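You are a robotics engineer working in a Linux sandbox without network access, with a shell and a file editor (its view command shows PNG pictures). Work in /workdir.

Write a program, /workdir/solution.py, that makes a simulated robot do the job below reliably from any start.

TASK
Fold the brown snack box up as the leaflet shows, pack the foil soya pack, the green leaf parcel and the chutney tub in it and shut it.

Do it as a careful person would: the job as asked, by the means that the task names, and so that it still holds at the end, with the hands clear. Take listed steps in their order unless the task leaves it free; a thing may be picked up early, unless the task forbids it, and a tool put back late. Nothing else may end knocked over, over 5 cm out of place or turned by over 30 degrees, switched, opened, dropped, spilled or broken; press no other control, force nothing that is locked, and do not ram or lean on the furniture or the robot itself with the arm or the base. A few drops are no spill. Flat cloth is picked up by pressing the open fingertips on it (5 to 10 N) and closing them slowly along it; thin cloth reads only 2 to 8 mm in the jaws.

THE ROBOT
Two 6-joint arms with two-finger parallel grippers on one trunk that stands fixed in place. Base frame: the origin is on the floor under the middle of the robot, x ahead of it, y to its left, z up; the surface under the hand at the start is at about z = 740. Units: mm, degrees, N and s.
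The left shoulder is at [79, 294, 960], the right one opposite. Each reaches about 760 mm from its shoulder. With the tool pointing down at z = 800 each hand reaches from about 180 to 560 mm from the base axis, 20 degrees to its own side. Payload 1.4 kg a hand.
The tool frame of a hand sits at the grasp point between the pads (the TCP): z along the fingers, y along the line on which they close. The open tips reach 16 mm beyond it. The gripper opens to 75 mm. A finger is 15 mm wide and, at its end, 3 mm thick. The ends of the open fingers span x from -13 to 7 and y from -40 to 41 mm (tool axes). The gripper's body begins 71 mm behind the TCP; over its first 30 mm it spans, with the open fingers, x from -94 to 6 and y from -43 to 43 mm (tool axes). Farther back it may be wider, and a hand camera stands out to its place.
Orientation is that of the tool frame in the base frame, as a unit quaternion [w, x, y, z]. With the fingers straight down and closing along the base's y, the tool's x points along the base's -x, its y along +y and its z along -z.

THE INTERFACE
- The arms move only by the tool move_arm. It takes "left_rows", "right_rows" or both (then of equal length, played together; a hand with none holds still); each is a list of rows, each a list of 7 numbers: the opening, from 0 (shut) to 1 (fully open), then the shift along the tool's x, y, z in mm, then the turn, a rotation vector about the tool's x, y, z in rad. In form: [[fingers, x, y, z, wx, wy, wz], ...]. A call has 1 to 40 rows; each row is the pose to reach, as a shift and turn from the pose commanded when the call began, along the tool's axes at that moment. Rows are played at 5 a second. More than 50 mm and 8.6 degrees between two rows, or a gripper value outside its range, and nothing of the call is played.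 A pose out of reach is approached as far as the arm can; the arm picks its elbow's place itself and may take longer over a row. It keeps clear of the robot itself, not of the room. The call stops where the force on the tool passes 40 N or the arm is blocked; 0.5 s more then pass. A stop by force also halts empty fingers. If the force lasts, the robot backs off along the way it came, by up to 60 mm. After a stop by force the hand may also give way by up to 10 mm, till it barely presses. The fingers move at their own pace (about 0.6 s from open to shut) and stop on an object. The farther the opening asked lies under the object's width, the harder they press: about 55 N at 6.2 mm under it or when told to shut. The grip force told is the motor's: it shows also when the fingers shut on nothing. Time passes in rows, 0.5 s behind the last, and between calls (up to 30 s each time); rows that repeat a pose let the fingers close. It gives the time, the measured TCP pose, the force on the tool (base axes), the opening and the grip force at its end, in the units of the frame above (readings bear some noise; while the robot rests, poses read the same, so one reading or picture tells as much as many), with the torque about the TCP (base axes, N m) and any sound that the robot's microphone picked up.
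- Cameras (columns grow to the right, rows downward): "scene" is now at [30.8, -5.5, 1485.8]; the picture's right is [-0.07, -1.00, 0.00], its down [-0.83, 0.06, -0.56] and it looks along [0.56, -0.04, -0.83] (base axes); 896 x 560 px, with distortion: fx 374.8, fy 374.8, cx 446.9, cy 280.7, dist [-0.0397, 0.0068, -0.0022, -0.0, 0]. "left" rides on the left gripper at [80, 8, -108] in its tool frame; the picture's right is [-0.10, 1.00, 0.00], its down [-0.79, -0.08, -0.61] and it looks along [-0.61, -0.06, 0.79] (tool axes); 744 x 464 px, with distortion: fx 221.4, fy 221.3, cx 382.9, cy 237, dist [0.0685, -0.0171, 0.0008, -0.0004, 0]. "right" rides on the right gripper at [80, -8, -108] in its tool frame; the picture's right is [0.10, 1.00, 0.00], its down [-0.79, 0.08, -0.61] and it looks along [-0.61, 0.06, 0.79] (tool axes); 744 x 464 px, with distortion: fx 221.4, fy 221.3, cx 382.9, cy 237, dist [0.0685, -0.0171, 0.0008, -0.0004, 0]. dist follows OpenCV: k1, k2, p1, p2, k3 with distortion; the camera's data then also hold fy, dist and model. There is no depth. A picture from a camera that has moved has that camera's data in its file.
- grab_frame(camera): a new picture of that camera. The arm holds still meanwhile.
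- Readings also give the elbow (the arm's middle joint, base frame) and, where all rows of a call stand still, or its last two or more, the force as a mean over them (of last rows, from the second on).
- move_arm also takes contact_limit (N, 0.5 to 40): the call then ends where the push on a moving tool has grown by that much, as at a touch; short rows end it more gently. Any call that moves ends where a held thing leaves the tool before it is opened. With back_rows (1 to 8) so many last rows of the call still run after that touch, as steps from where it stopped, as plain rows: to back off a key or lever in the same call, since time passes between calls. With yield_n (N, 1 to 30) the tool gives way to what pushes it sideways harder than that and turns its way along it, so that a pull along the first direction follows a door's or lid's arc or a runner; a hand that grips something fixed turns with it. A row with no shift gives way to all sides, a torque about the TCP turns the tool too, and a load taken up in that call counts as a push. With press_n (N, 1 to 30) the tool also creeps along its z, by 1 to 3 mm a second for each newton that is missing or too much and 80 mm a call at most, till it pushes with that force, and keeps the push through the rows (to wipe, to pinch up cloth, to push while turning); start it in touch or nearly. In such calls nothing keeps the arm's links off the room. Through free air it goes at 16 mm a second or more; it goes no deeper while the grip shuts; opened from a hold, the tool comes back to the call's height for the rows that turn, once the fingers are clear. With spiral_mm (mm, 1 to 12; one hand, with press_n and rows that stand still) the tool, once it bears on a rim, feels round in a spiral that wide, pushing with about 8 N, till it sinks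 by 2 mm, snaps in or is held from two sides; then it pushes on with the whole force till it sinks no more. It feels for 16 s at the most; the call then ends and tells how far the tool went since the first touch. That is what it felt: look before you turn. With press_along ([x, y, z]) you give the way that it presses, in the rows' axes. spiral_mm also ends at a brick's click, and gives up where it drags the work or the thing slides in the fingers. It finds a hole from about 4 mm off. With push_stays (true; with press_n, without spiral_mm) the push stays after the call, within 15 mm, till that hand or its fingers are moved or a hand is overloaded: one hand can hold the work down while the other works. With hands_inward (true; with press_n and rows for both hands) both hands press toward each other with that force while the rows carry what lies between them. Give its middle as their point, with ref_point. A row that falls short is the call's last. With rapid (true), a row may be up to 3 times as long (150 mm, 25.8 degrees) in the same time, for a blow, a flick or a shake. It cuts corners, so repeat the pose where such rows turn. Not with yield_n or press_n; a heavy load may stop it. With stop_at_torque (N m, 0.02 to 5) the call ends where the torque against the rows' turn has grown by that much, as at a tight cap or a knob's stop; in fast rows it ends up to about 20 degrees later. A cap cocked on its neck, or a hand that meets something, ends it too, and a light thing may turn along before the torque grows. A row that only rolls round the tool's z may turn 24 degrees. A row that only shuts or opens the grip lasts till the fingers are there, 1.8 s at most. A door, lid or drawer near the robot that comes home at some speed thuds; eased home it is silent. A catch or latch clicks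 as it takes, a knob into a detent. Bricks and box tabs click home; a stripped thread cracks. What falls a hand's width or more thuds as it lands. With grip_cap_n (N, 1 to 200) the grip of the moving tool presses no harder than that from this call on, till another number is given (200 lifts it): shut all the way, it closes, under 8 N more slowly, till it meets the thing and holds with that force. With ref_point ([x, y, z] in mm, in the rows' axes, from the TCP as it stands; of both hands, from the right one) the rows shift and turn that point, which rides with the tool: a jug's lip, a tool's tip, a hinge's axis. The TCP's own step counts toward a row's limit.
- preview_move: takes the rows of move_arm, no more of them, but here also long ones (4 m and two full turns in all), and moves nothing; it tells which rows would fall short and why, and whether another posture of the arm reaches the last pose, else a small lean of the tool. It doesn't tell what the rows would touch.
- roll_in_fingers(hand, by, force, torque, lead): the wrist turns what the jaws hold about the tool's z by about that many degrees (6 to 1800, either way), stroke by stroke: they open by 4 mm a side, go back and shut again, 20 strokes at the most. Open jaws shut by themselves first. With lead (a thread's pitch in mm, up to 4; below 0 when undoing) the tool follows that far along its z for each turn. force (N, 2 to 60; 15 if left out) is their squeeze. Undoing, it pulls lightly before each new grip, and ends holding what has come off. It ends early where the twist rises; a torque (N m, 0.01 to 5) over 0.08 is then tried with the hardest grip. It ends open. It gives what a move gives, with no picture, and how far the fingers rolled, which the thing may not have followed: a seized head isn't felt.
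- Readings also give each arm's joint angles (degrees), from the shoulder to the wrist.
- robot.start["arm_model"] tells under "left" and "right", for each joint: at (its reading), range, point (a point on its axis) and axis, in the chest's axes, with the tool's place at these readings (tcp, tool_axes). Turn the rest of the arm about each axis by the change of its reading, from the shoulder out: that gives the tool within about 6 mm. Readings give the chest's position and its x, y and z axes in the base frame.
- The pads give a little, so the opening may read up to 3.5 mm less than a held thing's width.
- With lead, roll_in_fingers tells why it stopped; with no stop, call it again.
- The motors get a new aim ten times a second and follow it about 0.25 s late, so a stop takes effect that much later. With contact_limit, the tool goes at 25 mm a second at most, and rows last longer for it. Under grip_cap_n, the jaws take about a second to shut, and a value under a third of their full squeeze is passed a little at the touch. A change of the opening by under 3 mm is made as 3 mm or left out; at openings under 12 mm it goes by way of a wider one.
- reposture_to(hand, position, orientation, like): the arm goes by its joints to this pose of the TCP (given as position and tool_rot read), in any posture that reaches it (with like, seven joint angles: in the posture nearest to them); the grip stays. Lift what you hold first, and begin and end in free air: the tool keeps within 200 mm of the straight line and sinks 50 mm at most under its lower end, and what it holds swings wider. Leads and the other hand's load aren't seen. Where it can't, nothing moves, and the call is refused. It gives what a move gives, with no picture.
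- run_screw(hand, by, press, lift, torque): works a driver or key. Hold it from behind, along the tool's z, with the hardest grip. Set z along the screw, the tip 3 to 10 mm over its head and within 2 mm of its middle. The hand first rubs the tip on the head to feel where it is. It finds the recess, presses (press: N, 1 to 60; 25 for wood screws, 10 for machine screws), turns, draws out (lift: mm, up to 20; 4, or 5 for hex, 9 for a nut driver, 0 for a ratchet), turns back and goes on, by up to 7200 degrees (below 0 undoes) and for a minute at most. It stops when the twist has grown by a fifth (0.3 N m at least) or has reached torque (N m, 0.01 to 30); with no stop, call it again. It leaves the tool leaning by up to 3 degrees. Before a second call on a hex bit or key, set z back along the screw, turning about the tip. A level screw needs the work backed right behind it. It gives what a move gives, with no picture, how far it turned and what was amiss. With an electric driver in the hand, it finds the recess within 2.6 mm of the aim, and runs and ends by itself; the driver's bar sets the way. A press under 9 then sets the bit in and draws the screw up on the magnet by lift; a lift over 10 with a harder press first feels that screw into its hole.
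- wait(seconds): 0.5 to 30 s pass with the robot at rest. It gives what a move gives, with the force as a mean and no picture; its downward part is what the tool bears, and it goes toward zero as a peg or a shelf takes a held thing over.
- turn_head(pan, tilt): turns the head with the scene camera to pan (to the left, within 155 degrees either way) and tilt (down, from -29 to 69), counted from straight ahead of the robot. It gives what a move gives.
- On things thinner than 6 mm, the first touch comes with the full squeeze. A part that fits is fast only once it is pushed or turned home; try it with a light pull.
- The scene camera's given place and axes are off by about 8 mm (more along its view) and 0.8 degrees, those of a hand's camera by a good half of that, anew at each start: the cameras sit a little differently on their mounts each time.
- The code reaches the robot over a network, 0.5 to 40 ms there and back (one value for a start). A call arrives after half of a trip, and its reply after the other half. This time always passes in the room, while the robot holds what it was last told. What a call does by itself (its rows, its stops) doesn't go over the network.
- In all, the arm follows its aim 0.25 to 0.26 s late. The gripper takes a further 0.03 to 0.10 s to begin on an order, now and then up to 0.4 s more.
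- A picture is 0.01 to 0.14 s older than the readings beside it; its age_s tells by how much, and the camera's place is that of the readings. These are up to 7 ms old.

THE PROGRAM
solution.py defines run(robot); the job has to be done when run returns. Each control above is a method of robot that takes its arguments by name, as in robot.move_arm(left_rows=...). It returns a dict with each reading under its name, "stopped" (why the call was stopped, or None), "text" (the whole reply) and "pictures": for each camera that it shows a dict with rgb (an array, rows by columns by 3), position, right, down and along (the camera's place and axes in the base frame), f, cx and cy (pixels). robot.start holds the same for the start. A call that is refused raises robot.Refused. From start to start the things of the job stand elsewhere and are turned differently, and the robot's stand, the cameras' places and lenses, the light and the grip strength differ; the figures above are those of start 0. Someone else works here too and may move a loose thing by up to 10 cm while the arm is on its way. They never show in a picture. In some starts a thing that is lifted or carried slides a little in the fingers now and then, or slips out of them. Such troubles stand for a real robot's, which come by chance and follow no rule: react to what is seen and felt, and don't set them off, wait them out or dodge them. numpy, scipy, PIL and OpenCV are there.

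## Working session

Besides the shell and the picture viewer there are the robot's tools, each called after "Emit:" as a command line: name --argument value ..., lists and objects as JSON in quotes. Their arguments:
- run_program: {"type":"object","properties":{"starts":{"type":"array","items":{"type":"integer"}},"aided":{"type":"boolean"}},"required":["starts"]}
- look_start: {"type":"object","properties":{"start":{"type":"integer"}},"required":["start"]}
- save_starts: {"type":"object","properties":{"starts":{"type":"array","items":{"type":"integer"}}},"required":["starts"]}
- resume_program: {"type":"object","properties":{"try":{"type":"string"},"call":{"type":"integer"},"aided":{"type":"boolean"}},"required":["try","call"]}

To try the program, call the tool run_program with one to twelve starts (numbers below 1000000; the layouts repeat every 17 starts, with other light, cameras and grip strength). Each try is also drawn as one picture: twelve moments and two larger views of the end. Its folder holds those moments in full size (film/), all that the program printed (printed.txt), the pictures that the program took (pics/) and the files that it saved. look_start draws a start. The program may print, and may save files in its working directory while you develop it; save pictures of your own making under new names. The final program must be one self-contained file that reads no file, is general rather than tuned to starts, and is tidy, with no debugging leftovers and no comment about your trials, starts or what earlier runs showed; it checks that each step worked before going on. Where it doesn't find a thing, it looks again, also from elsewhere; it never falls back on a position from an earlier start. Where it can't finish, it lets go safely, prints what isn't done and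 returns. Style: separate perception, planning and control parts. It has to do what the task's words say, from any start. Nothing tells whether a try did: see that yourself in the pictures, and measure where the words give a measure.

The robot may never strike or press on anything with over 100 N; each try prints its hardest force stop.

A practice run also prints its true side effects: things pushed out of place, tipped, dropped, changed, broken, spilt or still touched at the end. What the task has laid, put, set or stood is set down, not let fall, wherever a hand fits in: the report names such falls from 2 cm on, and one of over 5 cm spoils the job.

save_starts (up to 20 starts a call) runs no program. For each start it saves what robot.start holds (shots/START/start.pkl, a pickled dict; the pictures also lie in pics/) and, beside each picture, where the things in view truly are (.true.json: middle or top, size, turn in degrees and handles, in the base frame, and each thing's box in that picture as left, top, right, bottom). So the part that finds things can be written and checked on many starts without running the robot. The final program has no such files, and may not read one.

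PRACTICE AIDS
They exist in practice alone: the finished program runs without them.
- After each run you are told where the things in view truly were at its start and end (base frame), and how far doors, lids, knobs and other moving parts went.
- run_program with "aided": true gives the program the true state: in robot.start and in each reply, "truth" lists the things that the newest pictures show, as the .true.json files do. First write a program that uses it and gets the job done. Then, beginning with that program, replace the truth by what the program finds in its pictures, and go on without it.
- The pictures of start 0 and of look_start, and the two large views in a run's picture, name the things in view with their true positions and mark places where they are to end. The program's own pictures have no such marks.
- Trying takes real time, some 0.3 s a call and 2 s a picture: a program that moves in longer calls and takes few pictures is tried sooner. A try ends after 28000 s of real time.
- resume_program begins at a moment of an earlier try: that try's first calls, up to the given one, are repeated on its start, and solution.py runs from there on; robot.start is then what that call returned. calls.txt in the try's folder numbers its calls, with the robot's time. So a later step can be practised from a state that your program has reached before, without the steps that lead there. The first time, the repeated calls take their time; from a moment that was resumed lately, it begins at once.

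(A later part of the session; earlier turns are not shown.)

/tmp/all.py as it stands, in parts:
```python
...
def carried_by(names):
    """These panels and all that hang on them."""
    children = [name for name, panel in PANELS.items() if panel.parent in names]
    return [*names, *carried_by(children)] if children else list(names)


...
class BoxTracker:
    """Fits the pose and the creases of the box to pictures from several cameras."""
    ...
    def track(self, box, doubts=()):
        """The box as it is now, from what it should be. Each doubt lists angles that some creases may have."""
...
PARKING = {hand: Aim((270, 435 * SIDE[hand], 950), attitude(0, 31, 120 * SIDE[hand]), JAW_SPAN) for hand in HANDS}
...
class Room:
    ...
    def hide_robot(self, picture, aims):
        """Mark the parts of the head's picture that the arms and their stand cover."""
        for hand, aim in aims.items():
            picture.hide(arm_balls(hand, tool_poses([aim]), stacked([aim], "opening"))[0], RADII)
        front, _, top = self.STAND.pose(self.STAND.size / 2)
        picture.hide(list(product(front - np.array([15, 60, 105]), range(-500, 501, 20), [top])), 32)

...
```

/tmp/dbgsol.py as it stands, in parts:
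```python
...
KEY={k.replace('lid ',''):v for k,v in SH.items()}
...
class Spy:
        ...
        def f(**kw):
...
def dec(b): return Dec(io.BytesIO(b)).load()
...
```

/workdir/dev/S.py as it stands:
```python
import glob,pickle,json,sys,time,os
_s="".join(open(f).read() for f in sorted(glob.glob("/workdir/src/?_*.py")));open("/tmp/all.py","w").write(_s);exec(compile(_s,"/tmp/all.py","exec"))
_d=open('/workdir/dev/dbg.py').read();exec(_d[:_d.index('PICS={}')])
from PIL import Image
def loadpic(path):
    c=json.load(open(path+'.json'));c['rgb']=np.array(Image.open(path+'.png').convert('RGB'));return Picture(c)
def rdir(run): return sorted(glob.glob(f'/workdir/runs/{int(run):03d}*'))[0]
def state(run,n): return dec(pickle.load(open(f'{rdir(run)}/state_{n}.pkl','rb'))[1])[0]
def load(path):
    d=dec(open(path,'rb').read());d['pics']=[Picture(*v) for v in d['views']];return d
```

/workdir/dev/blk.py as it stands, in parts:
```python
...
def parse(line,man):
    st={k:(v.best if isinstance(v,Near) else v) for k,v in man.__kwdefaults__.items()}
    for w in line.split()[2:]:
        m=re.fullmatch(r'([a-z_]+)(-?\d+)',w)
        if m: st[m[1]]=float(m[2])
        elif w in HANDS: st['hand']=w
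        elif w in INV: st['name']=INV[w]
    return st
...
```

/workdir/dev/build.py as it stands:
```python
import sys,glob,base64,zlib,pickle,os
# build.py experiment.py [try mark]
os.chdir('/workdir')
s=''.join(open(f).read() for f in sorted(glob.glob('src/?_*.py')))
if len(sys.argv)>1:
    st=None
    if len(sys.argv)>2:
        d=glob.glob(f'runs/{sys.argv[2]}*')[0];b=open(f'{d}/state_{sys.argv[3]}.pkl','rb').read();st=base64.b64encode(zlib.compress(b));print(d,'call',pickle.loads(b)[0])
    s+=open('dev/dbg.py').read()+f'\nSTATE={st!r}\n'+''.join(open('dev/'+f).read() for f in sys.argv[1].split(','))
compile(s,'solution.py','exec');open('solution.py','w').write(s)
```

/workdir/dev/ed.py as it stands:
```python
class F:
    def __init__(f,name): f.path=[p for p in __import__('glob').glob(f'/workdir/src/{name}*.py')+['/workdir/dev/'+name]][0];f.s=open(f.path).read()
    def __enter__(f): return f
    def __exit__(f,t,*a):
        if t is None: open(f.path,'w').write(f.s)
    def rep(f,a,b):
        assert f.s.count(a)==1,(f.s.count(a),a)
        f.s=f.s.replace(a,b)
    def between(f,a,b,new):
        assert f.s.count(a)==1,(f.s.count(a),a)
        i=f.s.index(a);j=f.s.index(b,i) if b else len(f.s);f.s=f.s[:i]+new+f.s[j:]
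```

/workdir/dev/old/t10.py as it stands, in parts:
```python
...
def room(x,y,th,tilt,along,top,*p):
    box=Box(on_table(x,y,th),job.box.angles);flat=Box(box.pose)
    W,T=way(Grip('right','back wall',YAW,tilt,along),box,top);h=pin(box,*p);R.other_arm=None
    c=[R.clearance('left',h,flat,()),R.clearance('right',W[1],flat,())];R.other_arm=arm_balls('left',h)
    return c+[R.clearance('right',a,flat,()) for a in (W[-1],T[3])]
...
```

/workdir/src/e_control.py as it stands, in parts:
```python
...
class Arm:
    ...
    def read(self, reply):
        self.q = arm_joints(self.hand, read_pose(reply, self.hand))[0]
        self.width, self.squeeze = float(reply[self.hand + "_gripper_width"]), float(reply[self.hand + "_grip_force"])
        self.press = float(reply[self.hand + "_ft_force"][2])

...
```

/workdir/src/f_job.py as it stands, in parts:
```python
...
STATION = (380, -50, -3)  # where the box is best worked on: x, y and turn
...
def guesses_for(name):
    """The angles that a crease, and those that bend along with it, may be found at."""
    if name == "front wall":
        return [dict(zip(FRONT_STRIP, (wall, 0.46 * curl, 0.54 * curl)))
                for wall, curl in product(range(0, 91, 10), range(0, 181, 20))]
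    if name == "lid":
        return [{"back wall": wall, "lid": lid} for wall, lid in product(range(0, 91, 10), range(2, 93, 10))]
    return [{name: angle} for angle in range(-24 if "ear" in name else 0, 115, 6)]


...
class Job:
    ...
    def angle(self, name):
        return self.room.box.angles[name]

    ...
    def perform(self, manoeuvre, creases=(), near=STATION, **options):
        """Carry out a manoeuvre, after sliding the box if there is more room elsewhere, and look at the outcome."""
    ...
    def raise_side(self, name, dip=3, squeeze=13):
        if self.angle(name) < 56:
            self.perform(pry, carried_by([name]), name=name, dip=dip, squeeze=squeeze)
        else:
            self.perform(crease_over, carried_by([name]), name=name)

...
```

```bash
cd /workdir/dev; OMP_NUM_THREADS=1 python prystat.py 090 091 097 101 | sed 's/ T[-0-9.,]* w[0-9]* g[0-9]* w[0-9]*//g; s/l45//g'
```

```text
LS l -90 54:t-24d3>23 | 58:t-4d3>27 | 66:t-10d3>23 | 113:t-16d3>21 | 136:t-18d3>22 | 113:t-16d3>21 | 136:t-19d3>24 | 143:t-4d3>29
LS r -90 51:t0d3>20 | 53:t0d3>27 | 65:t19d3>2 | 65:t15d2>23 | 102:t0d3>19 | 122:t0d3>20 | 133:t18d3>23 | 102:t3d3>15 | 139:t22d3>2 | 139:t21d2>2 | 139:t21d4>2 | 139:t21d2>2 | 139:t20d4>3 | 139:t21d3>4 | 139:t20d2>18
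LS r 90 52:t0d3>24 | 55:t0d3>19 | 56:t0d3>25 | 57:t7d3>22 | 59:t10d3>28 | 60:t0d3>22 | 62:t-8d3>21 | 61:t0d3>19 | 63:t0d3>23 | 64:t6d3>22 | 67:t0d3>23 | 71:t12d3>23 | 72:t0d3>25 | 73:t0d3>23 | 78:t0d3>18 | 79:t-9d3>17 | 81:t0d3>27 | 84:t0d3>20 | 115:t8d3>24 | 119:t0d3>20 | 123:t0d3>24 | 124:t0d3>23 | 129:t0d3>20 | 131:t0d3>27 | 135:t0d3>27 | 137:t0d3>21 | 140:t0d3>20 | 141:t0d3>23 | 142:t8d3>23 | 145:t0d3>24 | 146:t0d3>21 | 29:t0d3>21
RS l 90 51:t25d3l40>0 | 51:t25d2l40>1 | 51:t25d4l37>3 | 51:t25d2l39>19 | 52:t16d3l39>20 | 53:t23d3>24 | 60:t25d2l40>5 | 60:t25d4l40>22 | 66:t25d3>22 | 61:t19d3>23 | 63:t24d3>21 | 65:t11d3>26 | 67:t16d3>23 | 78:t17d3>21 | 102:t25d3l39>-1 | 102:t25d2l39>-1 | 102:t25d4l37>-1 | 119:t25d3l41>1 | 119:t25d2l42>19 | 129:t19d3>23 | 131:t25d3>22 | 133:t7d3>28 | 136:t25d3l34>16 | 102:t25d3l39>-2 | 102:t25d2l39>1 | 102:t25d4l35>15 | 136:t25d3l34>-1 | 136:t25d2l35>0 | 136:t25d4l34>17 | 137:t24d3>1 | 137:t21d2l42>5 | 137:t19d4l40>21 | 29:t25d3>5 | 29:t25d2>24
RS r -90 54:t-25d3l36>19 | 55:t0d3l29>12 | 56:t-6d3>21 | 57:t-8d3>20 | 64:t-4d3l28>14 | 71:t-25d3l36>17 | 72:t0d3l29>15 | 73:t-7d3>20 | 81:t-7d3l38>16 | 84:t-15d3>22 | 113:t0d3l26>12 | 115:t-4d3l39>19 | 122:t-25d3l25>10 | 124:t-4d3>21 | 135:t-3d3l36>19 | 113:t0d3l26>13 | 139:t-25d3l25>2 | 139:t-24d2l25>13 | 140:t-3d3l34>13 | 141:t0d3l41>18 | 142:t-10d3>21 | 145:t-16d3>24
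RS r 90 58:t-25d3l35>20 | 59:t-12d3l24>10 | 62:t10d3l37>20 | 79:t10d3l38>20 | 102:t-6d2l24>10 | 123:t-25d3l38>18 | 143:t-25d3l37>20 | 146:t-22d3l38>25
```

```bash
cd /workdir/dev; cat > /tmp/a.py <<'E'
from ed import F
with F('f') as f:
    f.rep('''    def perform(self, manoeuvre, creases=(), near=STATION, **options):''','''    def perform(self, manoeuvre, creases=(), near=STATION, least_gain=8, **options):''')
    f.rep('for gain in (8, 16, 25, 40):','for gain in (least_gain, 16, 25, 40):')
    f.rep('''    def raise_side(self, name, dip=3, squeeze=13):
        if self.angle(name) < 56:
            self.perform(pry, carried_by([name]), name=name, dip=dip, squeeze=squeeze)
''','''    def raise_side(self, name, dip=3, squeeze=13, least_gain=8):
        if self.angle(name) < 56:
            self.perform(pry, carried_by([name]), least_gain=least_gain, name=name, dip=dip, squeeze=squeeze)
''')
    f.rep('[(3, 13), (2.5, 16), (4, 10), (2, 13), (3.5, 16)]','[(3, 13, 8), (2.5, 16, 8), (4, 10, 8), (2, 13, 3), (3.5, 16, 3)]')
E
python - </tmp/a.py; grep -n "class BoxTracker" -A112 ../src/b_perception.py
```

```text
337:class BoxTracker:
338-    """Fits the pose and the creases of the box to pictures from several cameras."""
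339-
340-    MOVES = np.array([[x, y, 0, 0, 0, turn / 3] for x, y, turn in np.vstack([np.eye(3), -np.eye(3)])])
341-
342-    def __init__(self, pictures):
343-        self.views = [BoxView(picture) for picture in pictures]
344-
345-    def cover(self, box):
346-        return sum(view.cover(box) for view in self.views)
347-
348-    def agreement(self, box):
349-        return np.concatenate([view.agreement(box) for view in self.views])
350-
351-    def score(self, box):
352-        return self.cover(box) / 8 + self.agreement(box).sum()
353-
354-    def slide_to_fit(self, box, steps):
355-        for step in steps:
356-            while True:
357-                best = max([box] + [box.moved(box.pose.nudged(step * move)) for move in self.MOVES], key=self.cover)
358-                if best is box:
359-                    break
360-                box = best
361-        return box
362-
363-    def refine(self, box, free, reaches):
364-        def changed(x):
365-            return Box(box.pose.nudged([x[0], x[1], 0, 0, 0, x[2]]),
366-                       {**box.angles, **{name: box.angles[name] + turn for name, turn in zip(free, x[3:])}})
367-
368-        x = np.zeros(3 + len(free))
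369-        for reach in reaches:
370-            measures = [view.edge_misses(changed(x), reach) for view in self.views]
371-            x, _ = robust_fit(lambda x: np.concatenate([misses(changed(x)) for misses in measures]),
372-                              x, [10, 10, 4] + [4] * len(free), 0.3 + reach / 6, rounds=2)
373-        return changed(x)
374-
375-    def best_guess(self, box, doubts, measure):
376-        for guesses in doubts:
377-            box = max([box] + [box.folded(angles) for angles in guesses], key=measure)
378-        return box
379-
380-    def fit_silhouette(self, box, doubts):
381-        for steps in ((32, 16, 8), (8, 4, 2)):
382-            box = self.refine(self.slide_to_fit(self.best_guess(box, doubts, self.cover), steps), [], (3,))
383-        return box
384-
385-    def fit_edges(self, box, doubts):
386-        for reaches in ((9, 6, 4), (3,)):
387-            box = self.best_guess(self.refine(box, [], reaches), doubts, self.score)
388-        return self.refine(box, [name for guesses in doubts for name in guesses[0]], (3, 3, 2, 1.5))
389-
390-    def track(self, box, doubts=()):
391-        """The box as it is now, from what it should be. Each doubt lists angles that some creases may have."""
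392-        best = max((self.fit_edges(start, doubts) for start in (box, self.fit_silhouette(box, doubts))), key=self.score)
393-        generator = np.random.default_rng(0)
394-        for spread in np.linspace(10, 30, 16):
395-            if self.agreement(best).mean() < 0.4:
396-                start = box.moved(best.pose.nudged(spread * generator.normal(size=3) @ self.MOVES[:3]))
397-                best = max(best, self.fit_edges(start, doubts), key=self.score)
398-        return best
399-
400-    def shows_front_wall_open(self, box):
401-        sprung = [dict(zip(FRONT_STRIP, angles)) for angles in product((15, 35, 55), (45,), (40, 65))]
402-        return max(self.score(box.folded(angles)) for angles in sprung) > self.score(box) + 30
```

```bash
cd /workdir/dev; sed -i 's/range(-24 if "ear" in name else 0, 115, 6)/range(-48 if "ear" in name else 0, 115, 6)/' ../src/f_job.py; cat > /tmp/a.py <<'E'
from S import *
run=sys.argv[1];eo=[];en=[]
for f in sorted(glob.glob(f'/workdir/runs/{run}*/look_*.pkl')):
    d=dec(open(f,'rb').read())
    ears=[c for c in d['creases'] if 'ear' in c]
    if not ears: continue
    d=load(f)
    st=state_=dec(pickle.load(open(f.replace('look_0','state_').replace('state_0','state_'),'rb'))[1])[0]
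    st.room.hide_robot(d['pics'][0],PARKING)
    b=BoxTracker(d['pics']).track(d['prior'],[guesses_for(c) for c in d['creases']])
    for c in d['creases']:
        t=d['true'].angles[c];o=d['est'].angles[c]-t;n=b.angles[c]-t;eo.append(o);en.append(n)
        if max(abs(o),abs(n))>7: print(f[14:],KEY[c],f'{t:.0f} old {o:.0f} new {n:.0f}',flush=True)
print(len(eo),np.std(eo),np.std(en))
E
(OMP_NUM_THREADS=1 timeout 570 python - 101 </tmp/a.py >/tmp/d1.txt 2>&1 & OMP_NUM_THREADS=1 timeout 570 python - 097 </tmp/a.py >/tmp/d2.txt 2>&1; wait); cat /tmp/d1.txt /tmp/d2.txt
```

```text
101_start102/look_0312.pkl RFE -43 old 12 new 1
101_start102/look_0312.pkl RBE -43 old 20 new -1
101_start141/look_0166.pkl LFE -40 old 13 new 0
101_start146/look_0309.pkl RFE -38 old 9 new -1
101_start146/look_0309.pkl RBE -39 old 12 new -2
405 2.046944350153262 1.3408979685038636
097_start102/look_0441.pkl RFE -43 old 8 new 0
373 1.3176768845065108 1.188047301674817
```

```bash
cd /workdir/dev; python build.py; cd ..; python -m pyflakes solution.py 2>&1 | head; awk 'length>122{print FILENAME":"FNR": "length}' src/*.py; python - <<'E'
import ast,re
s=open('/workdir/solution.py').read();t=ast.parse(s)
names=set()
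for n in ast.walk(t):
    if isinstance(n,(ast.FunctionDef,ast.ClassDef)): names.add(n.name)
    if isinstance(n,(ast.Import,ast.ImportFrom)): names|={(a.asname or a.name) for a in n.names}
    if isinstance(n,ast.Name) and isinstance(n.ctx,ast.Store) and n.id.isupper(): names.add(n.id)
    if isinstance(n,ast.Attribute) and isinstance(n.ctx,ast.Store): names.add(n.attr)
print('once:',[n for n in names if len(re.findall(r'\b'+n+r'\b',s))<2])
for f in ast.walk(t):
    if isinstance(f,ast.FunctionDef):
        ld={n.id for n in ast.walk(f) if isinstance(n,ast.Name) and isinstance(n.ctx,ast.Load)}
        st={n.id for n in ast.walk(f) if isinstance(n,ast.Name) and isinstance(n.ctx,ast.Store)}|{a.arg for a in f.args.args+f.args.kwonlyargs}
        u=[x for x in st-ld if x not in('self','_')]
        if u: print(f.name,u)
E
grep -n -i "start [0-9]\|trial\|earlier\|debug\|todo:\|truth\|open(" solution.py; sed -n 1,60p src/a_geometry.py
```

```text
python3.13: No module named pyflakes
once: ['__matmul__', '__getitem__', '__lt__', '__call__']
780:    def shows_front_wall_open(self, box):
1735:        while todo:
1989:        if self.arms.clicked(2) and tracker.shows_front_wall_open(self.room.box):
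"""Fold a snack box from its flat blank, pack three items in it and shut it.

The file has five parts: geometry (poses, the arms, the box), perception, planning, control and
the job itself. Units are mm, degrees and N.
"""
import re
from contextlib import suppress
from copy import copy
from functools import cached_property, lru_cache
from itertools import cycle, product

import cv2
import numpy as np
from scipy.ndimage import map_coordinates
from scipy.spatial.transform import Rotation

# ======================================================================================
# Geometry: poses, arm kinematics and the model of the box
# ======================================================================================

X, Y, Z = np.eye(3)
HANDS = ("left", "right")
SIDE = {"left": 1, "right": -1}
OTHER = {"left": "right", "right": "left"}
TABLE_Z = 740.0
LEAFLET_WIDTH = 420.0
JAW_SPAN = 75.0
TIP_LENGTH = 16.0


class Failed(Exception):
    """A step of the job could not be done."""


class Interrupted(Failed):
    """A manoeuvre was broken off: a move stopped early, a grasp missed or something was not in its place."""


def unit(vectors):
    vectors = np.asarray(vectors, float)
    return vectors / (np.linalg.norm(vectors, axis=-1, keepdims=True) + 1e-12)


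def dot(first, second):
    return np.sum(first * second, -1, keepdims=True)


def sin(degrees):
    return np.sin(np.radians(degrees))


def cos(degrees):
    return np.cos(np.radians(degrees))


def acos(ratio):
    return np.degrees(np.arccos(np.clip(ratio, -1, 1)))


def atan2(y, x):
```

```bash
cd /workdir/dev; python build.py; cp ../solution.py solution_102.py; md5sum ../solution.py; grep -c "SPY" ../solution.py
```

```text
39152649f9b73dc8d2f23556f34f99d0  ../solution.py
0
```

Emit:
run_program --starts '[204,205,206,207,208,209,210,211,212,213,214,215]'

```text
start 204: the program ran to its end; ended at 1553 s after 860 calls; force stops 0; side effects: none; picture: runs/102_start204/film.png
truly, at the start (base frame, mm): brown snack box middle [456.0, -72.0, 741.0], turned -165.0 degrees; foil soya pack middle [407.0, 190.0, 750.0], turned 29.0 degrees; brown snack box inside top [456.0, -74.0, 743.0], turned -165.0 degrees; green leaf parcel middle [540.0, 312.0, 750.0], turned 55.0 degrees; chutney tub middle [661.0, 146.0, 750.0], turned -19.0 degrees; brown snack box right side middle [346.0, -102.0, 741.0], turned to 0.0 degrees (shut 90.0, open 0.0); brown snack box right front ear middle [316.0, 11.0, 741.0], turned to -0.0 degrees (shut 90.0, open 0.0); brown snack box right back ear middle [378.0, -215.0, 741.0], turned to 0.0 degrees (shut 90.0, open 0.0); brown snack box front wall middle [425.0, 42.0, 741.0], turned to -0.0 degrees (shut 90.0, open 0.0); brown snack box wall top middle [417.0, 71.0, 741.0], turned to -0.0 degrees (shut 90.0, open 0.0); brown snack box back wall middle [487.0, -186.0, 741.0], turned to -0.0 degrees (shut 90.0, open 0.0); brown snack box inner wall middle [409.0, 99.0, 741.0], turned to -0.0 degrees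 (shut 90.0, open 0.0); brown snack box left side middle [565.0, -43.0, 741.0], turned to 0.0 degrees (shut 90.0, open 0.0); brown snack box left front ear middle [534.0, 71.0, 741.0], turned to -0.0 degrees (shut 90.0, open 0.0); brown snack box right lid wing middle [418.0, -326.0, 741.0], turned to 0.0 degrees (shut 90.0, open 0.0); brown snack box left back ear middle [596.0, -156.0, 741.0], turned to 0.0 degrees (shut 90.0, open 0.0)
truly, at the end (base frame, mm): brown snack box back wall middle [411.0, -85.0, 768.0], turned to 87.8 degrees (shut 90.0, open 0.0); brown snack box wall top middle [401.0, 96.0, 795.0], turned to 88.3 degrees (shut 90.0, open 0.0); brown snack box front wall middle [400.0, 100.0, 768.0], turned to 89.5 degrees (shut 90.0, open 0.0); brown snack box inner wall middle [401.0, 92.0, 769.0], turned to 90.9 degrees (shut 90.0, open 0.0)
truly, parts that move: brown snack box right side turns from 90 (shut) to 0 (open) degrees: 0 at the start, 0 to 148.6 on the way, 89.6 at the end; brown snack box right front ear turns from 90 (shut) to 0 (open) degrees: -0 at the start, -29.6 to 162.3 on the way, 89.6 at the end; brown snack box right back ear turns from 90 (shut) to 0 (open) degrees: 0 at the start, -30.1 to 162.7 on the way, 89.6 at the end; brown snack box front wall turns from 90 (shut) to 0 (open) degrees: -0 at the start, -1.9 to 90.5 on the way, 89.5 at the end; brown snack box wall top turns from 90 (shut) to 0 (open) degrees: -0 at the start, -0.1 to 96.4 on the way, 88.3 at the end; brown snack box back wall turns from 90 (shut) to 0 (open) degrees: -0 at the start, -2.2 to 90.5 on the way, 87.8 at the end; brown snack box inner wall turns from 90 (shut) to 0 (open) degrees: -0 at the start, -0 to 108.5 on the way, 90.9 at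 the end; brown snack box left side turns from 90 (shut) to 0 (open) degrees: 0 at the start, 0 to 161 on the way, 90.7 at the end
The box is folded, packed and shut.

start 205: the program ran to its end; ended at 1536 s after 855 calls; force stops 0; side effects: none; picture: runs/102_start205/film.png
truly, at the start (base frame, mm): brown snack box middle [335.0, -58.0, 741.0], turned 178.0 degrees; foil soya pack middle [301.0, 226.0, 750.0], turned 67.0 degrees; brown snack box inside top [334.0, -59.0, 743.0], turned 178.0 degrees; green leaf parcel middle [465.0, 278.0, 750.0], turned -94.0 degrees; chutney tub middle [539.0, 15.0, 750.0], turned -43.0 degrees; brown snack box right side middle [221.0, -53.0, 741.0], turned to 0.0 degrees (shut 90.0, open 0.0); brown snack box right front ear middle [227.0, 65.0, 741.0], turned to -0.0 degrees (shut 90.0, open 0.0); brown snack box right back ear middle [217.0, -170.0, 741.0], turned to 0.0 degrees (shut 90.0, open 0.0); brown snack box front wall middle [339.0, 61.0, 741.0], turned to -0.0 degrees (shut 90.0, open 0.0); brown snack box back wall middle [330.0, -176.0, 741.0], turned to -0.0 degrees (shut 90.0, open 0.0); brown snack box inner wall middle [342.0, 120.0, 741.0], turned to -0.0 degrees (shut 90.0, open 0.0); brown snack box wall top middle [341.0, 90.0, 741.0], turned to -0.0 degrees (shut 90.0, open 0.0); brown snack box left side middle [448.0, -62.0, 741.0], turned to 0.0 degrees (shut 90.0, open 0.0); brown snack box left front ear middle [452.0, 55.0, 741.0], turned to -0.0 degrees (shut 90.0, open 0.0); brown snack box left back ear middle [443.0, -180.0, 741.0], turned to 0.0 degrees (shut 90.0, open 0.0); brown snack box right lid wing middle [222.0, -288.0, 741.0], turned to 0.0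 degrees (shut 90.0, open 0.0)
truly, at the end (base frame, mm): brown snack box back wall middle [386.0, -99.0, 768.0], turned to 87.7 degrees (shut 90.0, open 0.0); brown snack box wall top middle [369.0, 81.0, 794.0], turned to 91.3 degrees (shut 90.0, open 0.0); brown snack box front wall middle [369.0, 85.0, 768.0], turned to 89.5 degrees (shut 90.0, open 0.0); brown snack box inner wall middle [369.0, 77.0, 768.0], turned to 87.9 degrees (shut 90.0, open 0.0); brown snack box lid flap middle [370.0, 73.0, 768.0], turned to 86.1 degrees (shut 90.0, open 0.0); cup rack middle [315.0, 835.0, 748.0], turned -90.0 degrees
truly, parts that move: brown snack box right side turns from 90 (shut) to 0 (open) degrees: 0 at the start, 0 to 155.8 on the way, 89.5 at the end; brown snack box right front ear turns from 90 (shut) to 0 (open) degrees: -0 at the start, -57.2 to 162.5 on the way, 89.6 at the end; brown snack box right back ear turns from 90 (shut) to 0 (open) degrees: 0 at the start, -57.5 to 160 on the way, 89.5 at the end; brown snack box front wall turns from 90 (shut) to 0 (open) degrees: -0 at the start, -1.4 to 90.4 on the way, 89.5 at the end; brown snack box back wall turns from 90 (shut) to 0 (open) degrees: -0 at the start, -1.3 to 90.5 on the way, 87.7 at the end; brown snack box inner wall turns from 90 (shut) to 0 (open) degrees: -0 at the start, -0 to 105.6 on the way, 87.9 at the end; brown snack box wall top turns from 90 (shut) to 0 (open) degrees: -0 at the start, -0.1 to 95.6 on the way, 91.3 at the end; brown snack box left side turns from 90 (shut) to 0 (open) degrees: 0 at the start, 0 to 157.3 on the way, 89.5 at the end
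The box is folded, packed and shut.

start 206: the program ran to its end; ended at 1542 s after 885 calls; force stops 0; side effects: none; picture: runs/102_start206/film.png
truly, at the start (base frame, mm): brown snack box middle [430.0, -152.0, 741.0], turned -173.0 degrees; foil soya pack middle [368.0, 249.0, 750.0], turned -119.0 degrees; brown snack box inside top [430.0, -154.0, 743.0], turned -173.0 degrees; green leaf parcel middle [537.0, 201.0, 750.0], turned -10.0 degrees; chutney tub middle [346.0, 126.0, 750.0], turned 49.0 degrees; brown snack box right front ear middle [303.0, -49.0, 741.0], turned to -0.0 degrees (shut 90.0, open 0.0); brown snack box right side middle [317.0, -165.0, 741.0], turned to 0.0 degrees (shut 90.0, open 0.0); brown snack box front wall middle [415.0, -34.0, 741.0], turned to -0.0 degrees (shut 90.0, open 0.0); brown snack box wall top middle [412.0, -5.0, 741.0], turned to -0.0 degrees (shut 90.0, open 0.0); brown snack box inner wall middle [408.0, 24.0, 741.0], turned to -0.0 degrees (shut 90.0, open 0.0); brown snack box right back ear middle [332.0, -282.0, 741.0], turned to 0.0 degrees (shut 90.0, open 0.0); brown snack box back wall middle [444.0, -269.0, 741.0], turned to -0.0 degrees (shut 90.0, open 0.0); brown snack box left front ear middle [528.0, -21.0, 741.0], turned to -0.0 degrees (shut 90.0, open 0.0); brown snack box left side middle [542.0, -138.0, 741.0], turned to 0.0 degrees (shut 90.0, open 0.0); brown snack box right lid wing middle [356.0, -397.0, 741.0], turned to 0.0 degrees (shut 90.0, open 0.0); brown snack box left back ear middle [556.0, -255.0, 741.0], turned to 0.0 degrees (shut 90.0, open 0.0)
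truly, at the end (base frame, mm): brown snack box back wall middle [394.0, -106.0, 768.0], turned to 87.7 degrees (shut 90.0, open 0.0); cup rack middle [365.0, 785.0, 748.0], turned -90.0 degrees; brown snack box wall top middle [386.0, 75.0, 794.0], turned to 94.0 degrees (shut 90.0, open 0.0); brown snack box front wall middle [386.0, 78.0, 768.0], turned to 89.5 degrees (shut 90.0, open 0.0); brown snack box inner wall middle [386.0, 71.0, 768.0], turned to 85.2 degrees (shut 90.0, open 0.0); brown snack box lid flap middle [386.0, 67.0, 771.0], turned to 86.8 degrees (shut 90.0, open 0.0)
truly, parts that move: brown snack box right front ear turns from 90 (shut) to 0 (open) degrees: -0 at the start, -73.8 to 162.3 on the way, 89.6 at the end; brown snack box right side turns from 90 (shut) to 0 (open) degrees: 0 at the start, 0 to 160.9 on the way, 89.7 at the end; brown snack box front wall turns from 90 (shut) to 0 (open) degrees: -0 at the start, -0.4 to 90.5 on the way, 89.5 at the end; brown snack box wall top turns from 90 (shut) to 0 (open) degrees: -0 at the start, -0.1 to 96.1 on the way, 94 at the end; brown snack box inner wall turns from 90 (shut) to 0 (open) degrees: -0 at the start, -0 to 104.1 on the way, 85.2 at the end; brown snack box right back ear turns from 90 (shut) to 0 (open) degrees: 0 at the start, -74.1 to 161.9 on the way, 89.5 at the end; brown snack box back wall turns from 90 (shut) to 0 (open) degrees: -0 at the start, -1.8 to 90.5 on the way, 87.7 at the end; brown snack box left front ear turns from 90 (shut) to 0 (open) degrees: -0 at the start, -65.6 to 155 on the way, 89.6 at the end
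The box is folded, packed and shut.

start 207: the program ran to its end; ended at 1579 s after 873 calls; force stops 0; side effects: none; picture: runs/102_start207/film.png
truly, at the start (base frame, mm): brown snack box middle [509.0, -126.0, 741.0], turned 172.0 degrees; foil soya pack middle [446.0, 175.0, 750.0], turned 6.0 degrees; brown snack box inside top [509.0, -128.0, 743.0], turned 172.0 degrees; green leaf parcel middle [575.0, 243.0, 750.0], turned 90.0 degrees; chutney tub middle [635.0, 39.0, 750.0], turned -131.0 degrees; brown snack box right side middle [397.0, -111.0, 741.0], turned to 0.0 degrees (shut 90.0, open 0.0); brown snack box right front ear middle [413.0, 6.0, 741.0], turned to -0.0 degrees (shut 90.0, open 0.0); brown snack box right back ear middle [382.0, -227.0, 741.0], turned to 0.0 degrees (shut 90.0, open 0.0); brown snack box front wall middle [525.0, -9.0, 741.0], turned to -0.0 degrees (shut 90.0, open 0.0); brown snack box inner wall middle [533.0, 50.0, 741.0], turned to -0.0 degrees (shut 90.0, open 0.0); brown snack box wall top middle [529.0, 21.0, 741.0], turned to -0.0 degrees (shut 90.0, open 0.0); brown snack box back wall middle [493.0, -243.0, 741.0], turned to -0.0 degrees (shut 90.0, open 0.0); brown snack box right lid wing middle [376.0, -345.0, 741.0], turned to 0.0 degrees (shut 90.0, open 0.0); brown snack box left side middle [621.0, -141.0, 741.0], turned to 0.0 degrees (shut 90.0, open 0.0); brown snack box lid middle [478.0, -355.0, 741.0], turned to 0.0 degrees (shut 90.0, open 0.0); brown snack box left front ear middle [637.0, -25.0, 741.0], turned to -0.0 degrees (shut 90.0, open 0.0)
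truly, at the end (base frame, mm): brown snack box back wall middle [411.0, -102.0, 768.0], turned to 87.6 degrees (shut 90.0, open 0.0); brown snack box wall top middle [407.0, 80.0, 794.0], turned to 90.6 degrees (shut 90.0, open 0.0); brown snack box front wall middle [407.0, 83.0, 768.0], turned to 89.5 degrees (shut 90.0, open 0.0); cup rack middle [415.0, 785.0, 748.0], turned -90.0 degrees; brown snack box inner wall middle [407.0, 76.0, 768.0], turned to 88.6 degrees (shut 90.0, open 0.0); brown snack box lid flap middle [407.0, 71.0, 771.0], turned to 86.9 degrees (shut 90.0, open 0.0)
truly, parts that move: brown snack box right side turns from 90 (shut) to 0 (open) degrees: 0 at the start, 0 to 153.6 on the way, 89.4 at the end; brown snack box right front ear turns from 90 (shut) to 0 (open) degrees: -0 at the start, -49.8 to 162.6 on the way, 89.6 at the end; brown snack box right back ear turns from 90 (shut) to 0 (open) degrees: 0 at the start, -50.2 to 160.7 on the way, 89.5 at the end; brown snack box front wall turns from 90 (shut) to 0 (open) degrees: -0 at the start, -0.3 to 90.4 on the way, 89.5 at the end; brown snack box inner wall turns from 90 (shut) to 0 (open) degrees: -0 at the start, -0 to 107.2 on the way, 88.6 at the end; brown snack box wall top turns from 90 (shut) to 0 (open) degrees: -0 at the start, -0.2 to 96.6 on the way, 90.6 at the end; brown snack box back wall turns from 90 (shut) to 0 (open) degrees: -0 at the start, -2 to 90.5 on the way, 87.6 at the end; brown snack box right lid wing turns from 90 (shut) to 0 (open) degrees: 0 at the start, 0 to 152.4 on the way, 90.7 at the end
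The box is folded, packed and shut.

start 208: the program ran to its end; ended at 1478 s after 815 calls; force stops 0; side effects: none; picture: runs/102_start208/film.png
truly, at the start (base frame, mm): brown snack box middle [296.0, -70.0, 741.0], turned -179.0 degrees; foil soya pack middle [253.0, 212.0, 750.0], turned 150.0 degrees; brown snack box inside top [296.0, -72.0, 743.0], turned -179.0 degrees; green leaf parcel middle [410.0, 191.0, 750.0], turned -70.0 degrees; chutney tub middle [598.0, 119.0, 750.0], turned -119.0 degrees; brown snack box right side middle [182.0, -72.0, 741.0], turned to 0.0 degrees (shut 90.0, open 0.0); brown snack box back wall middle [297.0, -189.0, 741.0], turned to -0.0 degrees (shut 90.0, open 0.0); brown snack box right back ear middle [184.0, -189.0, 741.0], turned to 0.0 degrees (shut 90.0, open 0.0); brown snack box front wall middle [294.0, 48.0, 741.0], turned to -0.0 degrees (shut 90.0, open 0.0); brown snack box inner wall middle [293.0, 107.0, 741.0], turned to -0.0 degrees (shut 90.0, open 0.0); brown snack box right front ear middle [181.0, 46.0, 741.0], turned to -0.0 degrees (shut 90.0, open 0.0); brown snack box left side middle [409.0, -69.0, 741.0], turned to 0.0 degrees (shut 90.0, open 0.0); brown snack box wall top middle [294.0, 78.0, 741.0], turned to -0.0 degrees (shut 90.0, open 0.0); brown snack box left back ear middle [410.0, -186.0, 741.0], turned to 0.0 degrees (shut 90.0, open 0.0); brown snack box left front ear middle [407.0, 49.0, 741.0], turned to -0.0 degrees (shut 90.0, open 0.0); brown snack box lid middle [299.0, -302.0, 741.0], turned to 0.0 degrees (shut 90.0, open 0.0)
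truly, at the end (base frame, mm): brown snack box right back ear middle [315.0, -124.0, 768.0], turned to 89.6 degrees (shut 90.0, open 0.0); brown snack box back wall middle [372.0, -120.0, 768.0], turned to 87.6 degrees (shut 90.0, open 0.0); brown snack box wall top middle [348.0, 59.0, 795.0], turned to 86.8 degrees (shut 90.0, open 0.0); brown snack box front wall middle [347.0, 62.0, 768.0], turned to 89.5 degrees (shut 90.0, open 0.0); brown snack box inner wall middle [348.0, 55.0, 769.0], turned to 92.4 degrees (shut 90.0, open 0.0); brown snack box lid flap middle [349.0, 51.0, 771.0], turned to 87.0 degrees (shut 90.0, open 0.0)
truly, parts that move: brown snack box right side turns from 90 (shut) to 0 (open) degrees: 0 at the start, 0 to 146.3 on the way, 89.4 at the end; brown snack box back wall turns from 90 (shut) to 0 (open) degrees: -0 at the start, -1.6 to 90.5 on the way, 87.6 at the end; brown snack box right back ear turns from 90 (shut) to 0 (open) degrees: 0 at the start, -24.2 to 162.3 on the way, 89.6 at the end; brown snack box front wall turns from 90 (shut) to 0 (open) degrees: -0 at the start, -0.5 to 90.4 on the way, 89.5 at the end; brown snack box inner wall turns from 90 (shut) to 0 (open) degrees: -0 at the start, -0 to 109.7 on the way, 92.4 at the end; brown snack box right front ear turns from 90 (shut) to 0 (open) degrees: -0 at the start, -23.9 to 162 on the way, 89.6 at the end; brown snack box left side turns from 90 (shut) to 0 (open) degrees: 0 at the start, 0 to 151.1 on the way, 89.8 at the end; brown snack box wall top turns from 90 (shut) to 0 (open) degrees: -0 at the start, -0.1 to 86.8 on the way, 86.8 at the end
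The box is folded, packed and shut.

start 209: the program ran to its end; ended at 1552 s after 929 calls; force stops 0; side effects: none; picture: runs/102_start209/film.png
truly, at the start (base frame, mm): brown snack box middle [366.0, -126.0, 741.0], turned 160.0 degrees; foil soya pack middle [597.0, 176.0, 750.0], turned 158.0 degrees; brown snack box inside top [365.0, -128.0, 743.0], turned 160.0 degrees; green leaf parcel middle [505.0, 283.0, 750.0], turned -13.0 degrees; chutney tub middle [414.0, 157.0, 750.0], turned 177.0 degrees; brown snack box right side middle [259.0, -88.0, 741.0], turned to 0.0 degrees (shut 90.0, open 0.0); brown snack box right front ear middle [299.0, 23.0, 741.0], turned to -0.0 degrees (shut 90.0, open 0.0); brown snack box front wall middle [406.0, -15.0, 741.0], turned to -0.0 degrees (shut 90.0, open 0.0); brown snack box back wall middle [326.0, -237.0, 741.0], turned to -0.0 degrees (shut 90.0, open 0.0); brown snack box right back ear middle [220.0, -199.0, 741.0], turned to 0.0 degrees (shut 90.0, open 0.0); brown snack box inner wall middle [426.0, 41.0, 741.0], turned to -0.0 degrees (shut 90.0, open 0.0); brown snack box wall top middle [416.0, 13.0, 741.0], turned to -0.0 degrees (shut 90.0, open 0.0); brown snack box left side middle [472.0, -164.0, 741.0], turned to -0.0 degrees (shut 90.0, open 0.0); brown snack box left front ear middle [512.0, -53.0, 741.0], turned to -0.0 degrees (shut 90.0, open 0.0); brown snack box left back ear middle [433.0, -275.0, 741.0], turned to 0.0 degrees (shut 90.0, open 0.0); brown snack box lid middle [288.0, -344.0, 741.0], turned to 0.0 degrees (shut 90.0, open 0.0)
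truly, at the end (base frame, mm): brown snack box back wall middle [392.0, -106.0, 768.0], turned to 87.7 degrees (shut 90.0, open 0.0); brown snack box wall top middle [378.0, 74.0, 795.0], turned to 90.4 degrees (shut 90.0, open 0.0); brown snack box front wall middle [378.0, 78.0, 768.0], turned to 89.5 degrees (shut 90.0, open 0.0); brown snack box inner wall middle [378.0, 70.0, 768.0], turned to 88.8 degrees (shut 90.0, open 0.0); brown snack box lid flap middle [379.0, 66.0, 771.0], turned to 86.8 degrees (shut 90.0, open 0.0)
truly, parts that move: brown snack box right side turns from 90 (shut) to 0 (open) degrees: 0 at the start, 0 to 159.6 on the way, 89.4 at the end; brown snack box right front ear turns from 90 (shut) to 0 (open) degrees: -0 at the start, -69.5 to 162.8 on the way, 89.6 at the end; brown snack box front wall turns from 90 (shut) to 0 (open) degrees: -0 at the start, -1.3 to 90.5 on the way, 89.5 at the end; brown snack box back wall turns from 90 (shut) to 0 (open) degrees: -0 at the start, -1.4 to 90.5 on the way, 87.7 at the end; brown snack box right back ear turns from 90 (shut) to 0 (open) degrees: 0 at the start, -69.8 to 161.8 on the way, 89.5 at the end; brown snack box inner wall turns from 90 (shut) to 0 (open) degrees: -0 at the start, -0 to 109.6 on the way, 88.8 at the end; brown snack box wall top turns from 90 (shut) to 0 (open) degrees: -0 at the start, -0.2 to 90.4 on the way, 90.4 at the end; brown snack box left side turns from 90 (shut) to 0 (open) degrees: -0 at the start, -0 to 154.7 on the way, 90.2 at the end
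The box is folded, packed and shut.

start 210: the program ran to its end; ended at 1399 s after 754 calls; force stops 0; side effects: none; picture: runs/102_start210/film.png
truly, at the start (base frame, mm): brown snack box middle [414.0, -35.0, 741.0], turned 146.0 degrees; foil soya pack middle [343.0, 250.0, 750.0], turned 120.0 degrees; brown snack box inside top [413.0, -37.0, 743.0], turned 146.0 degrees; green leaf parcel middle [519.0, 263.0, 750.0], turned 127.0 degrees; chutney tub middle [639.0, 199.0, 750.0], turned -158.0 degrees; brown snack box back wall middle [347.0, -133.0, 741.0], turned to -0.0 degrees (shut 90.0, open 0.0); brown snack box right back ear middle [254.0, -69.0, 741.0], turned to 0.0 degrees (shut 90.0, open 0.0); brown snack box right side middle [321.0, 29.0, 741.0], turned to 0.0 degrees (shut 90.0, open 0.0); brown snack box lid middle [284.0, -226.0, 741.0], turned to -0.0 degrees (shut 90.0, open 0.0); brown snack box left back ear middle [441.0, -196.0, 741.0], turned to 0.0 degrees (shut 90.0, open 0.0); brown snack box right lid wing middle [197.0, -171.0, 741.0], turned to 0.0 degrees (shut 90.0, open 0.0); brown snack box left side middle [507.0, -99.0, 741.0], turned to -0.0 degrees (shut 90.0, open 0.0); brown snack box front wall middle [481.0, 62.0, 741.0], turned to -0.0 degrees (shut 90.0, open 0.0); brown snack box left lid wing middle [366.0, -287.0, 741.0], turned to 0.0 degrees (shut 90.0, open 0.0); brown snack box right front ear middle [387.0, 126.0, 741.0], turned to -0.0 degrees (shut 90.0, open 0.0); brown snack box wall top middle [498.0, 87.0, 741.0], turned to -0.0 degrees (shut 90.0, open 0.0)
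truly, at the end (base frame, mm): brown snack box back wall middle [396.0, -103.0, 768.0], turned to 87.7 degrees (shut 90.0, open 0.0); brown snack box wall top middle [377.0, 77.0, 794.0], turned to 92.4 degrees (shut 90.0, open 0.0); brown snack box front wall middle [376.0, 80.0, 768.0], turned to 89.5 degrees (shut 90.0, open 0.0); brown snack box inner wall middle [377.0, 73.0, 768.0], turned to 86.8 degrees (shut 90.0, open 0.0); brown snack box lid flap middle [378.0, 68.0, 766.0], turned to 85.3 degrees (shut 90.0, open 0.0)
truly, parts that move: brown snack box back wall turns from 90 (shut) to 0 (open) degrees: -0 at the start, -1.6 to 90.5 on the way, 87.7 at the end; brown snack box right back ear turns from 90 (shut) to 0 (open) degrees: 0 at the start, -61.1 to 160.7 on the way, 89.5 at the end; brown snack box right side turns from 90 (shut) to 0 (open) degrees: 0 at the start, 0 to 156.9 on the way, 89.6 at the end; brown snack box lid turns from 90 (shut) to 0 (open) degrees: -0 at the start, -5.4 to 94.4 on the way, 94.4 at the end; brown snack box left back ear turns from 90 (shut) to 0 (open) degrees: 0 at the start, -57.5 to 154.9 on the way, 89.5 at the end; brown snack box right lid wing turns from 90 (shut) to 0 (open) degrees: 0 at the start, 0 to 153.1 on the way, 91 at the end; brown snack box left side turns from 90 (shut) to 0 (open) degrees: -0 at the start, -0 to 155.8 on the way, 89.6 at the end; brown snack box front wall turns from 90 (shut) to 0 (open) degrees: -0 at the start, -0.5 to 90.5 on the way, 89.5 at the end
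The box is folded, packed and shut.

start 211: the program ran to its end; ended at 1404 s after 776 calls; force stops 0; side effects: none; picture: runs/102_start211/film.png
truly, at the start (base frame, mm): brown snack box middle [342.0, -2.0, 741.0], turned -165.0 degrees; foil soya pack middle [311.0, 342.0, 750.0], turned -113.0 degrees; brown snack box inside top [343.0, -4.0, 743.0], turned -165.0 degrees; green leaf parcel middle [491.0, 335.0, 750.0], turned 63.0 degrees; chutney tub middle [460.0, 206.0, 750.0], turned -74.0 degrees; brown snack box right side middle [233.0, -32.0, 741.0], turned to 0.0 degrees (shut 90.0, open 0.0); brown snack box right front ear middle [203.0, 82.0, 741.0], turned to -0.0 degrees (shut 90.0, open 0.0); brown snack box right back ear middle [264.0, -145.0, 741.0], turned to 0.0 degrees (shut 90.0, open 0.0); brown snack box front wall middle [311.0, 112.0, 741.0], turned to -0.0 degrees (shut 90.0, open 0.0); brown snack box back wall middle [373.0, -116.0, 741.0], turned to -0.0 degrees (shut 90.0, open 0.0); brown snack box wall top middle [304.0, 141.0, 741.0], turned to -0.0 degrees (shut 90.0, open 0.0); brown snack box inner wall middle [296.0, 169.0, 741.0], turned to -0.0 degrees (shut 90.0, open 0.0); brown snack box left side middle [452.0, 27.0, 741.0], turned to 0.0 degrees (shut 90.0, open 0.0); brown snack box left front ear middle [421.0, 141.0, 741.0], turned to -0.0 degrees (shut 90.0, open 0.0); brown snack box left back ear middle [482.0, -86.0, 741.0], turned to 0.0 degrees (shut 90.0, open 0.0); brown snack box right lid wing middle [305.0, -256.0, 741.0], turned to 0.0 degrees (shut 90.0, open 0.0)
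truly, at the end (base frame, mm): brown snack box back wall middle [383.0, -118.0, 768.0], turned to 87.7 degrees (shut 90.0, open 0.0); brown snack box wall top middle [383.0, 63.0, 794.0], turned to 91.4 degrees (shut 90.0, open 0.0); brown snack box front wall middle [383.0, 66.0, 768.0], turned to 89.5 degrees (shut 90.0, open 0.0); brown snack box inner wall middle [383.0, 59.0, 768.0], turned to 87.8 degrees (shut 90.0, open 0.0); brown snack box lid flap middle [383.0, 54.0, 770.0], turned to 86.7 degrees (shut 90.0, open 0.0)
truly, parts that move: brown snack box right side turns from 90 (shut) to 0 (open) degrees: 0 at the start, 0 to 148.5 on the way, 89.5 at the end; brown snack box right front ear turns from 90 (shut) to 0 (open) degrees: -0 at the start, -29.3 to 162.4 on the way, 89.6 at the end; brown snack box right back ear turns from 90 (shut) to 0 (open) degrees: 0 at the start, -29.9 to 161.7 on the way, 89.5 at the end; brown snack box front wall turns from 90 (shut) to 0 (open) degrees: -0 at the start, -0.7 to 90.5 on the way, 89.5 at the end; brown snack box back wall turns from 90 (shut) to 0 (open) degrees: -0 at the start, -1.2 to 90.5 on the way, 87.7 at the end; brown snack box wall top turns from 90 (shut) to 0 (open) degrees: -0 at the start, -0.1 to 96.9 on the way, 91.4 at the end; brown snack box inner wall turns from 90 (shut) to 0 (open) degrees: -0 at the start, -0 to 109.6 on the way, 87.8 at the end; brown snack box left side turns from 90 (shut) to 0 (open) degrees: 0 at the start, 0 to 154.3 on the way, 90.2 at the end
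The box is folded, packed and shut.

start 212: the program ran to its end; ended at 1498 s after 850 calls; force stops 0; side effects: none; picture: runs/102_start212/film.png
truly, at the start (base frame, mm): brown snack box middle [531.0, -222.0, 741.0], turned 171.0 degrees; foil soya pack middle [488.0, 217.0, 750.0], turned 140.0 degrees; brown snack box inside top [531.0, -224.0, 743.0], turned 171.0 degrees; green leaf parcel middle [473.0, 99.0, 750.0], turned 20.0 degrees; chutney tub middle [680.0, 16.0, 750.0], turned -6.0 degrees; brown snack box right side middle [419.0, -205.0, 741.0], turned to 0.0 degrees (shut 90.0, open 0.0); brown snack box right front ear middle [438.0, -89.0, 741.0], turned to -0.0 degrees (shut 90.0, open 0.0); brown snack box right back ear middle [401.0, -321.0, 741.0], turned to 0.0 degrees (shut 90.0, open 0.0); brown snack box front wall middle [549.0, -106.0, 741.0], turned to -0.0 degrees (shut 90.0, open 0.0); brown snack box wall top middle [554.0, -76.0, 741.0], turned to -0.0 degrees (shut 90.0, open 0.0); brown snack box back wall middle [513.0, -339.0, 741.0], turned to -0.0 degrees (shut 90.0, open 0.0); brown snack box inner wall middle [559.0, -47.0, 741.0], turned to -0.0 degrees (shut 90.0, open 0.0); brown snack box right lid wing middle [393.0, -438.0, 741.0], turned to 0.0 degrees (shut 90.0, open 0.0); brown snack box left side middle [643.0, -240.0, 741.0], turned to 0.0 degrees (shut 90.0, open 0.0); cup rack middle [415.0, 785.0, 748.0], turned -90.0 degrees; brown snack box lid middle [495.0, -451.0, 741.0], turned to 0.0 degrees (shut 90.0, open 0.0)
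truly, at the end (base frame, mm): brown snack box back wall middle [405.0, -121.0, 768.0], turned to 87.7 degrees (shut 90.0, open 0.0); brown snack box wall top middle [392.0, 60.0, 795.0], turned to 90.3 degrees (shut 90.0, open 0.0); brown snack box front wall middle [392.0, 63.0, 768.0], turned to 89.5 degrees (shut 90.0, open 0.0); brown snack box inner wall middle [392.0, 56.0, 768.0], turned to 88.9 degrees (shut 90.0, open 0.0); brown snack box lid flap middle [392.0, 52.0, 771.0], turned to 86.8 degrees (shut 90.0, open 0.0)
truly, parts that move: brown snack box right side turns from 90 (shut) to 0 (open) degrees: 0 at the start, 0 to 148.2 on the way, 89.4 at the end; brown snack box right front ear turns from 90 (shut) to 0 (open) degrees: -0 at the start, -27.8 to 161.9 on the way, 89.6 at the end; brown snack box right back ear turns from 90 (shut) to 0 (open) degrees: 0 at the start, -28.2 to 162.6 on the way, 89.5 at the end; brown snack box front wall turns from 90 (shut) to 0 (open) degrees: -0 at the start, -0.5 to 90.4 on the way, 89.5 at the end; brown snack box wall top turns from 90 (shut) to 0 (open) degrees: -0 at the start, -0.1 to 90.8 on the way, 90.3 at the end; brown snack box back wall turns from 90 (shut) to 0 (open) degrees: -0 at the start, -2.1 to 90.5 on the way, 87.7 at the end; brown snack box inner wall turns from 90 (shut) to 0 (open) degrees: -0 at the start, -0 to 107.4 on the way, 88.9 at the end; brown snack box right lid wing turns from 90 (shut) to 0 (open) degrees: 0 at the start, 0 to 153 on the way, 91.1 at the end
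The box is folded, packed and shut.

start 213: the program ran to its end; ended at 89 s after 65 calls; force stops 0; side effects: none; picture: runs/102_start213/film.png
truly, at the start (base frame, mm): brown snack box middle [362.0, -145.0, 741.0], turned -174.0 degrees; foil soya pack middle [330.0, 157.0, 750.0], turned -90.0 degrees; brown snack box inside top [362.0, -146.0, 743.0], turned -174.0 degrees; green leaf parcel middle [475.0, 150.0, 750.0], turned -145.0 degrees; chutney tub middle [551.0, 35.0, 750.0], turned 130.0 degrees; brown snack box right side middle [249.0, -157.0, 741.0], turned to 0.0 degrees (shut 90.0, open 0.0); brown snack box front wall middle [348.0, -27.0, 741.0], turned to -0.0 degrees (shut 90.0, open 0.0); brown snack box inner wall middle [342.0, 32.0, 741.0], turned to -0.0 degrees (shut 90.0, open 0.0); brown snack box right front ear middle [236.0, -40.0, 741.0], turned to -0.0 degrees (shut 90.0, open 0.0); brown snack box wall top middle [345.0, 3.0, 741.0], turned to -0.0 degrees (shut 90.0, open 0.0); brown snack box left side middle [474.0, -132.0, 741.0], turned to 0.0 degrees (shut 90.0, open 0.0); brown snack box left front ear middle [461.0, -15.0, 741.0], turned to -0.0 degrees (shut 90.0, open 0.0); brown snack box back wall middle [375.0, -262.0, 741.0], turned to -0.0 degrees (shut 90.0, open 0.0); brown snack box right back ear middle [262.0, -274.0, 741.0], turned to 0.0 degrees (shut 90.0, open 0.0); brown snack box left back ear middle [487.0, -249.0, 741.0], turned to 0.0 degrees (shut 90.0, open 0.0); brown snack box lid middle [387.0, -374.0, 741.0], turned to 0.0 degrees (shut 90.0, open 0.0)
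truly, at the end (base frame, mm): brown snack box middle [362.0, -145.0, 741.0], turned -174.0 degrees; foil soya pack middle [330.0, 157.0, 750.0], turned -90.0 degrees; brown snack box inside top [362.0, -146.0, 743.0], turned -174.0 degrees; green leaf parcel middle [475.0, 150.0, 750.0], turned -145.0 degrees; chutney tub middle [551.0, 35.0, 750.0], turned 130.0 degrees; brown snack box right lid wing middle [286.0, -389.0, 741.0], turned to 0.0 degrees (shut 90.0, open 0.0); brown snack box lid flap middle [399.0, -482.0, 741.0], turned to 0.0 degrees (shut 90.0, open 0.0); brown snack box lid middle [387.0, -374.0, 741.0], turned to 0.0 degrees (shut 90.0, open 0.0); brown snack box right back ear middle [262.0, -274.0, 741.0], turned to 0.0 degrees (shut 90.0, open 0.0); brown snack box back wall middle [375.0, -262.0, 741.0], turned to -0.0 degrees (shut 90.0, open 0.0); brown snack box left lid wing middle [490.0, -366.0, 741.0], turned to 0.0 degrees (shut 90.0, open 0.0); brown snack box right side middle [249.0, -157.0, 741.0], turned to 0.0 degrees (shut 90.0, open 0.0); brown snack box left back ear middle [487.0, -249.0, 741.0], turned to 0.0 degrees (shut 90.0, open 0.0); cup rack middle [315.0, 785.0, 748.0], turned -90.0 degrees; brown snack box left side middle [474.0, -132.0, 741.0], turned to 0.0 degrees (shut 90.0, open 0.0)
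truly, parts that move: brown snack box right side turns from 90 (shut) to 0 (open) degrees: 0 at the start, 0 to 0 on the way, 0 at the end; brown snack box front wall turns from 90 (shut) to 0 (open) degrees: -0 at the start, -0 to -0 on the way, -0 at the end; brown snack box inner wall turns from 90 (shut) to 0 (open) degrees: -0 at the start, -0 to -0 on the way, -0 at the end; brown snack box right front ear turns from 90 (shut) to 0 (open) degrees: -0 at the start, -0 to -0 on the way, -0 at the end; brown snack box wall top turns from 90 (shut) to 0 (open) degrees: -0 at the start, -0 to -0 on the way, -0 at the end; brown snack box left side turns from 90 (shut) to 0 (open) degrees: 0 at the start, 0 to 0 on the way, 0 at the end; brown snack box left front ear turns from 90 (shut) to 0 (open) degrees: -0 at the start, -0 to -0 on the way, -0 at the end; brown snack box back wall turns from 90 (shut) to 0 (open) degrees: -0 at the start, -0 to -0 on the way, -0 at the end
Stopped: the foil soya pack is not to be seen. Not done: making room, raising the sides, folding the ears in, locking the front wall, raising the back wall, folding the lid's wings and flap, packing, shutting the lid.

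start 214: the program ran to its end; ended at 1567 s after 920 calls; force stops 1, the hardest at 40 N; side effects: none; picture: runs/102_start214/film.png
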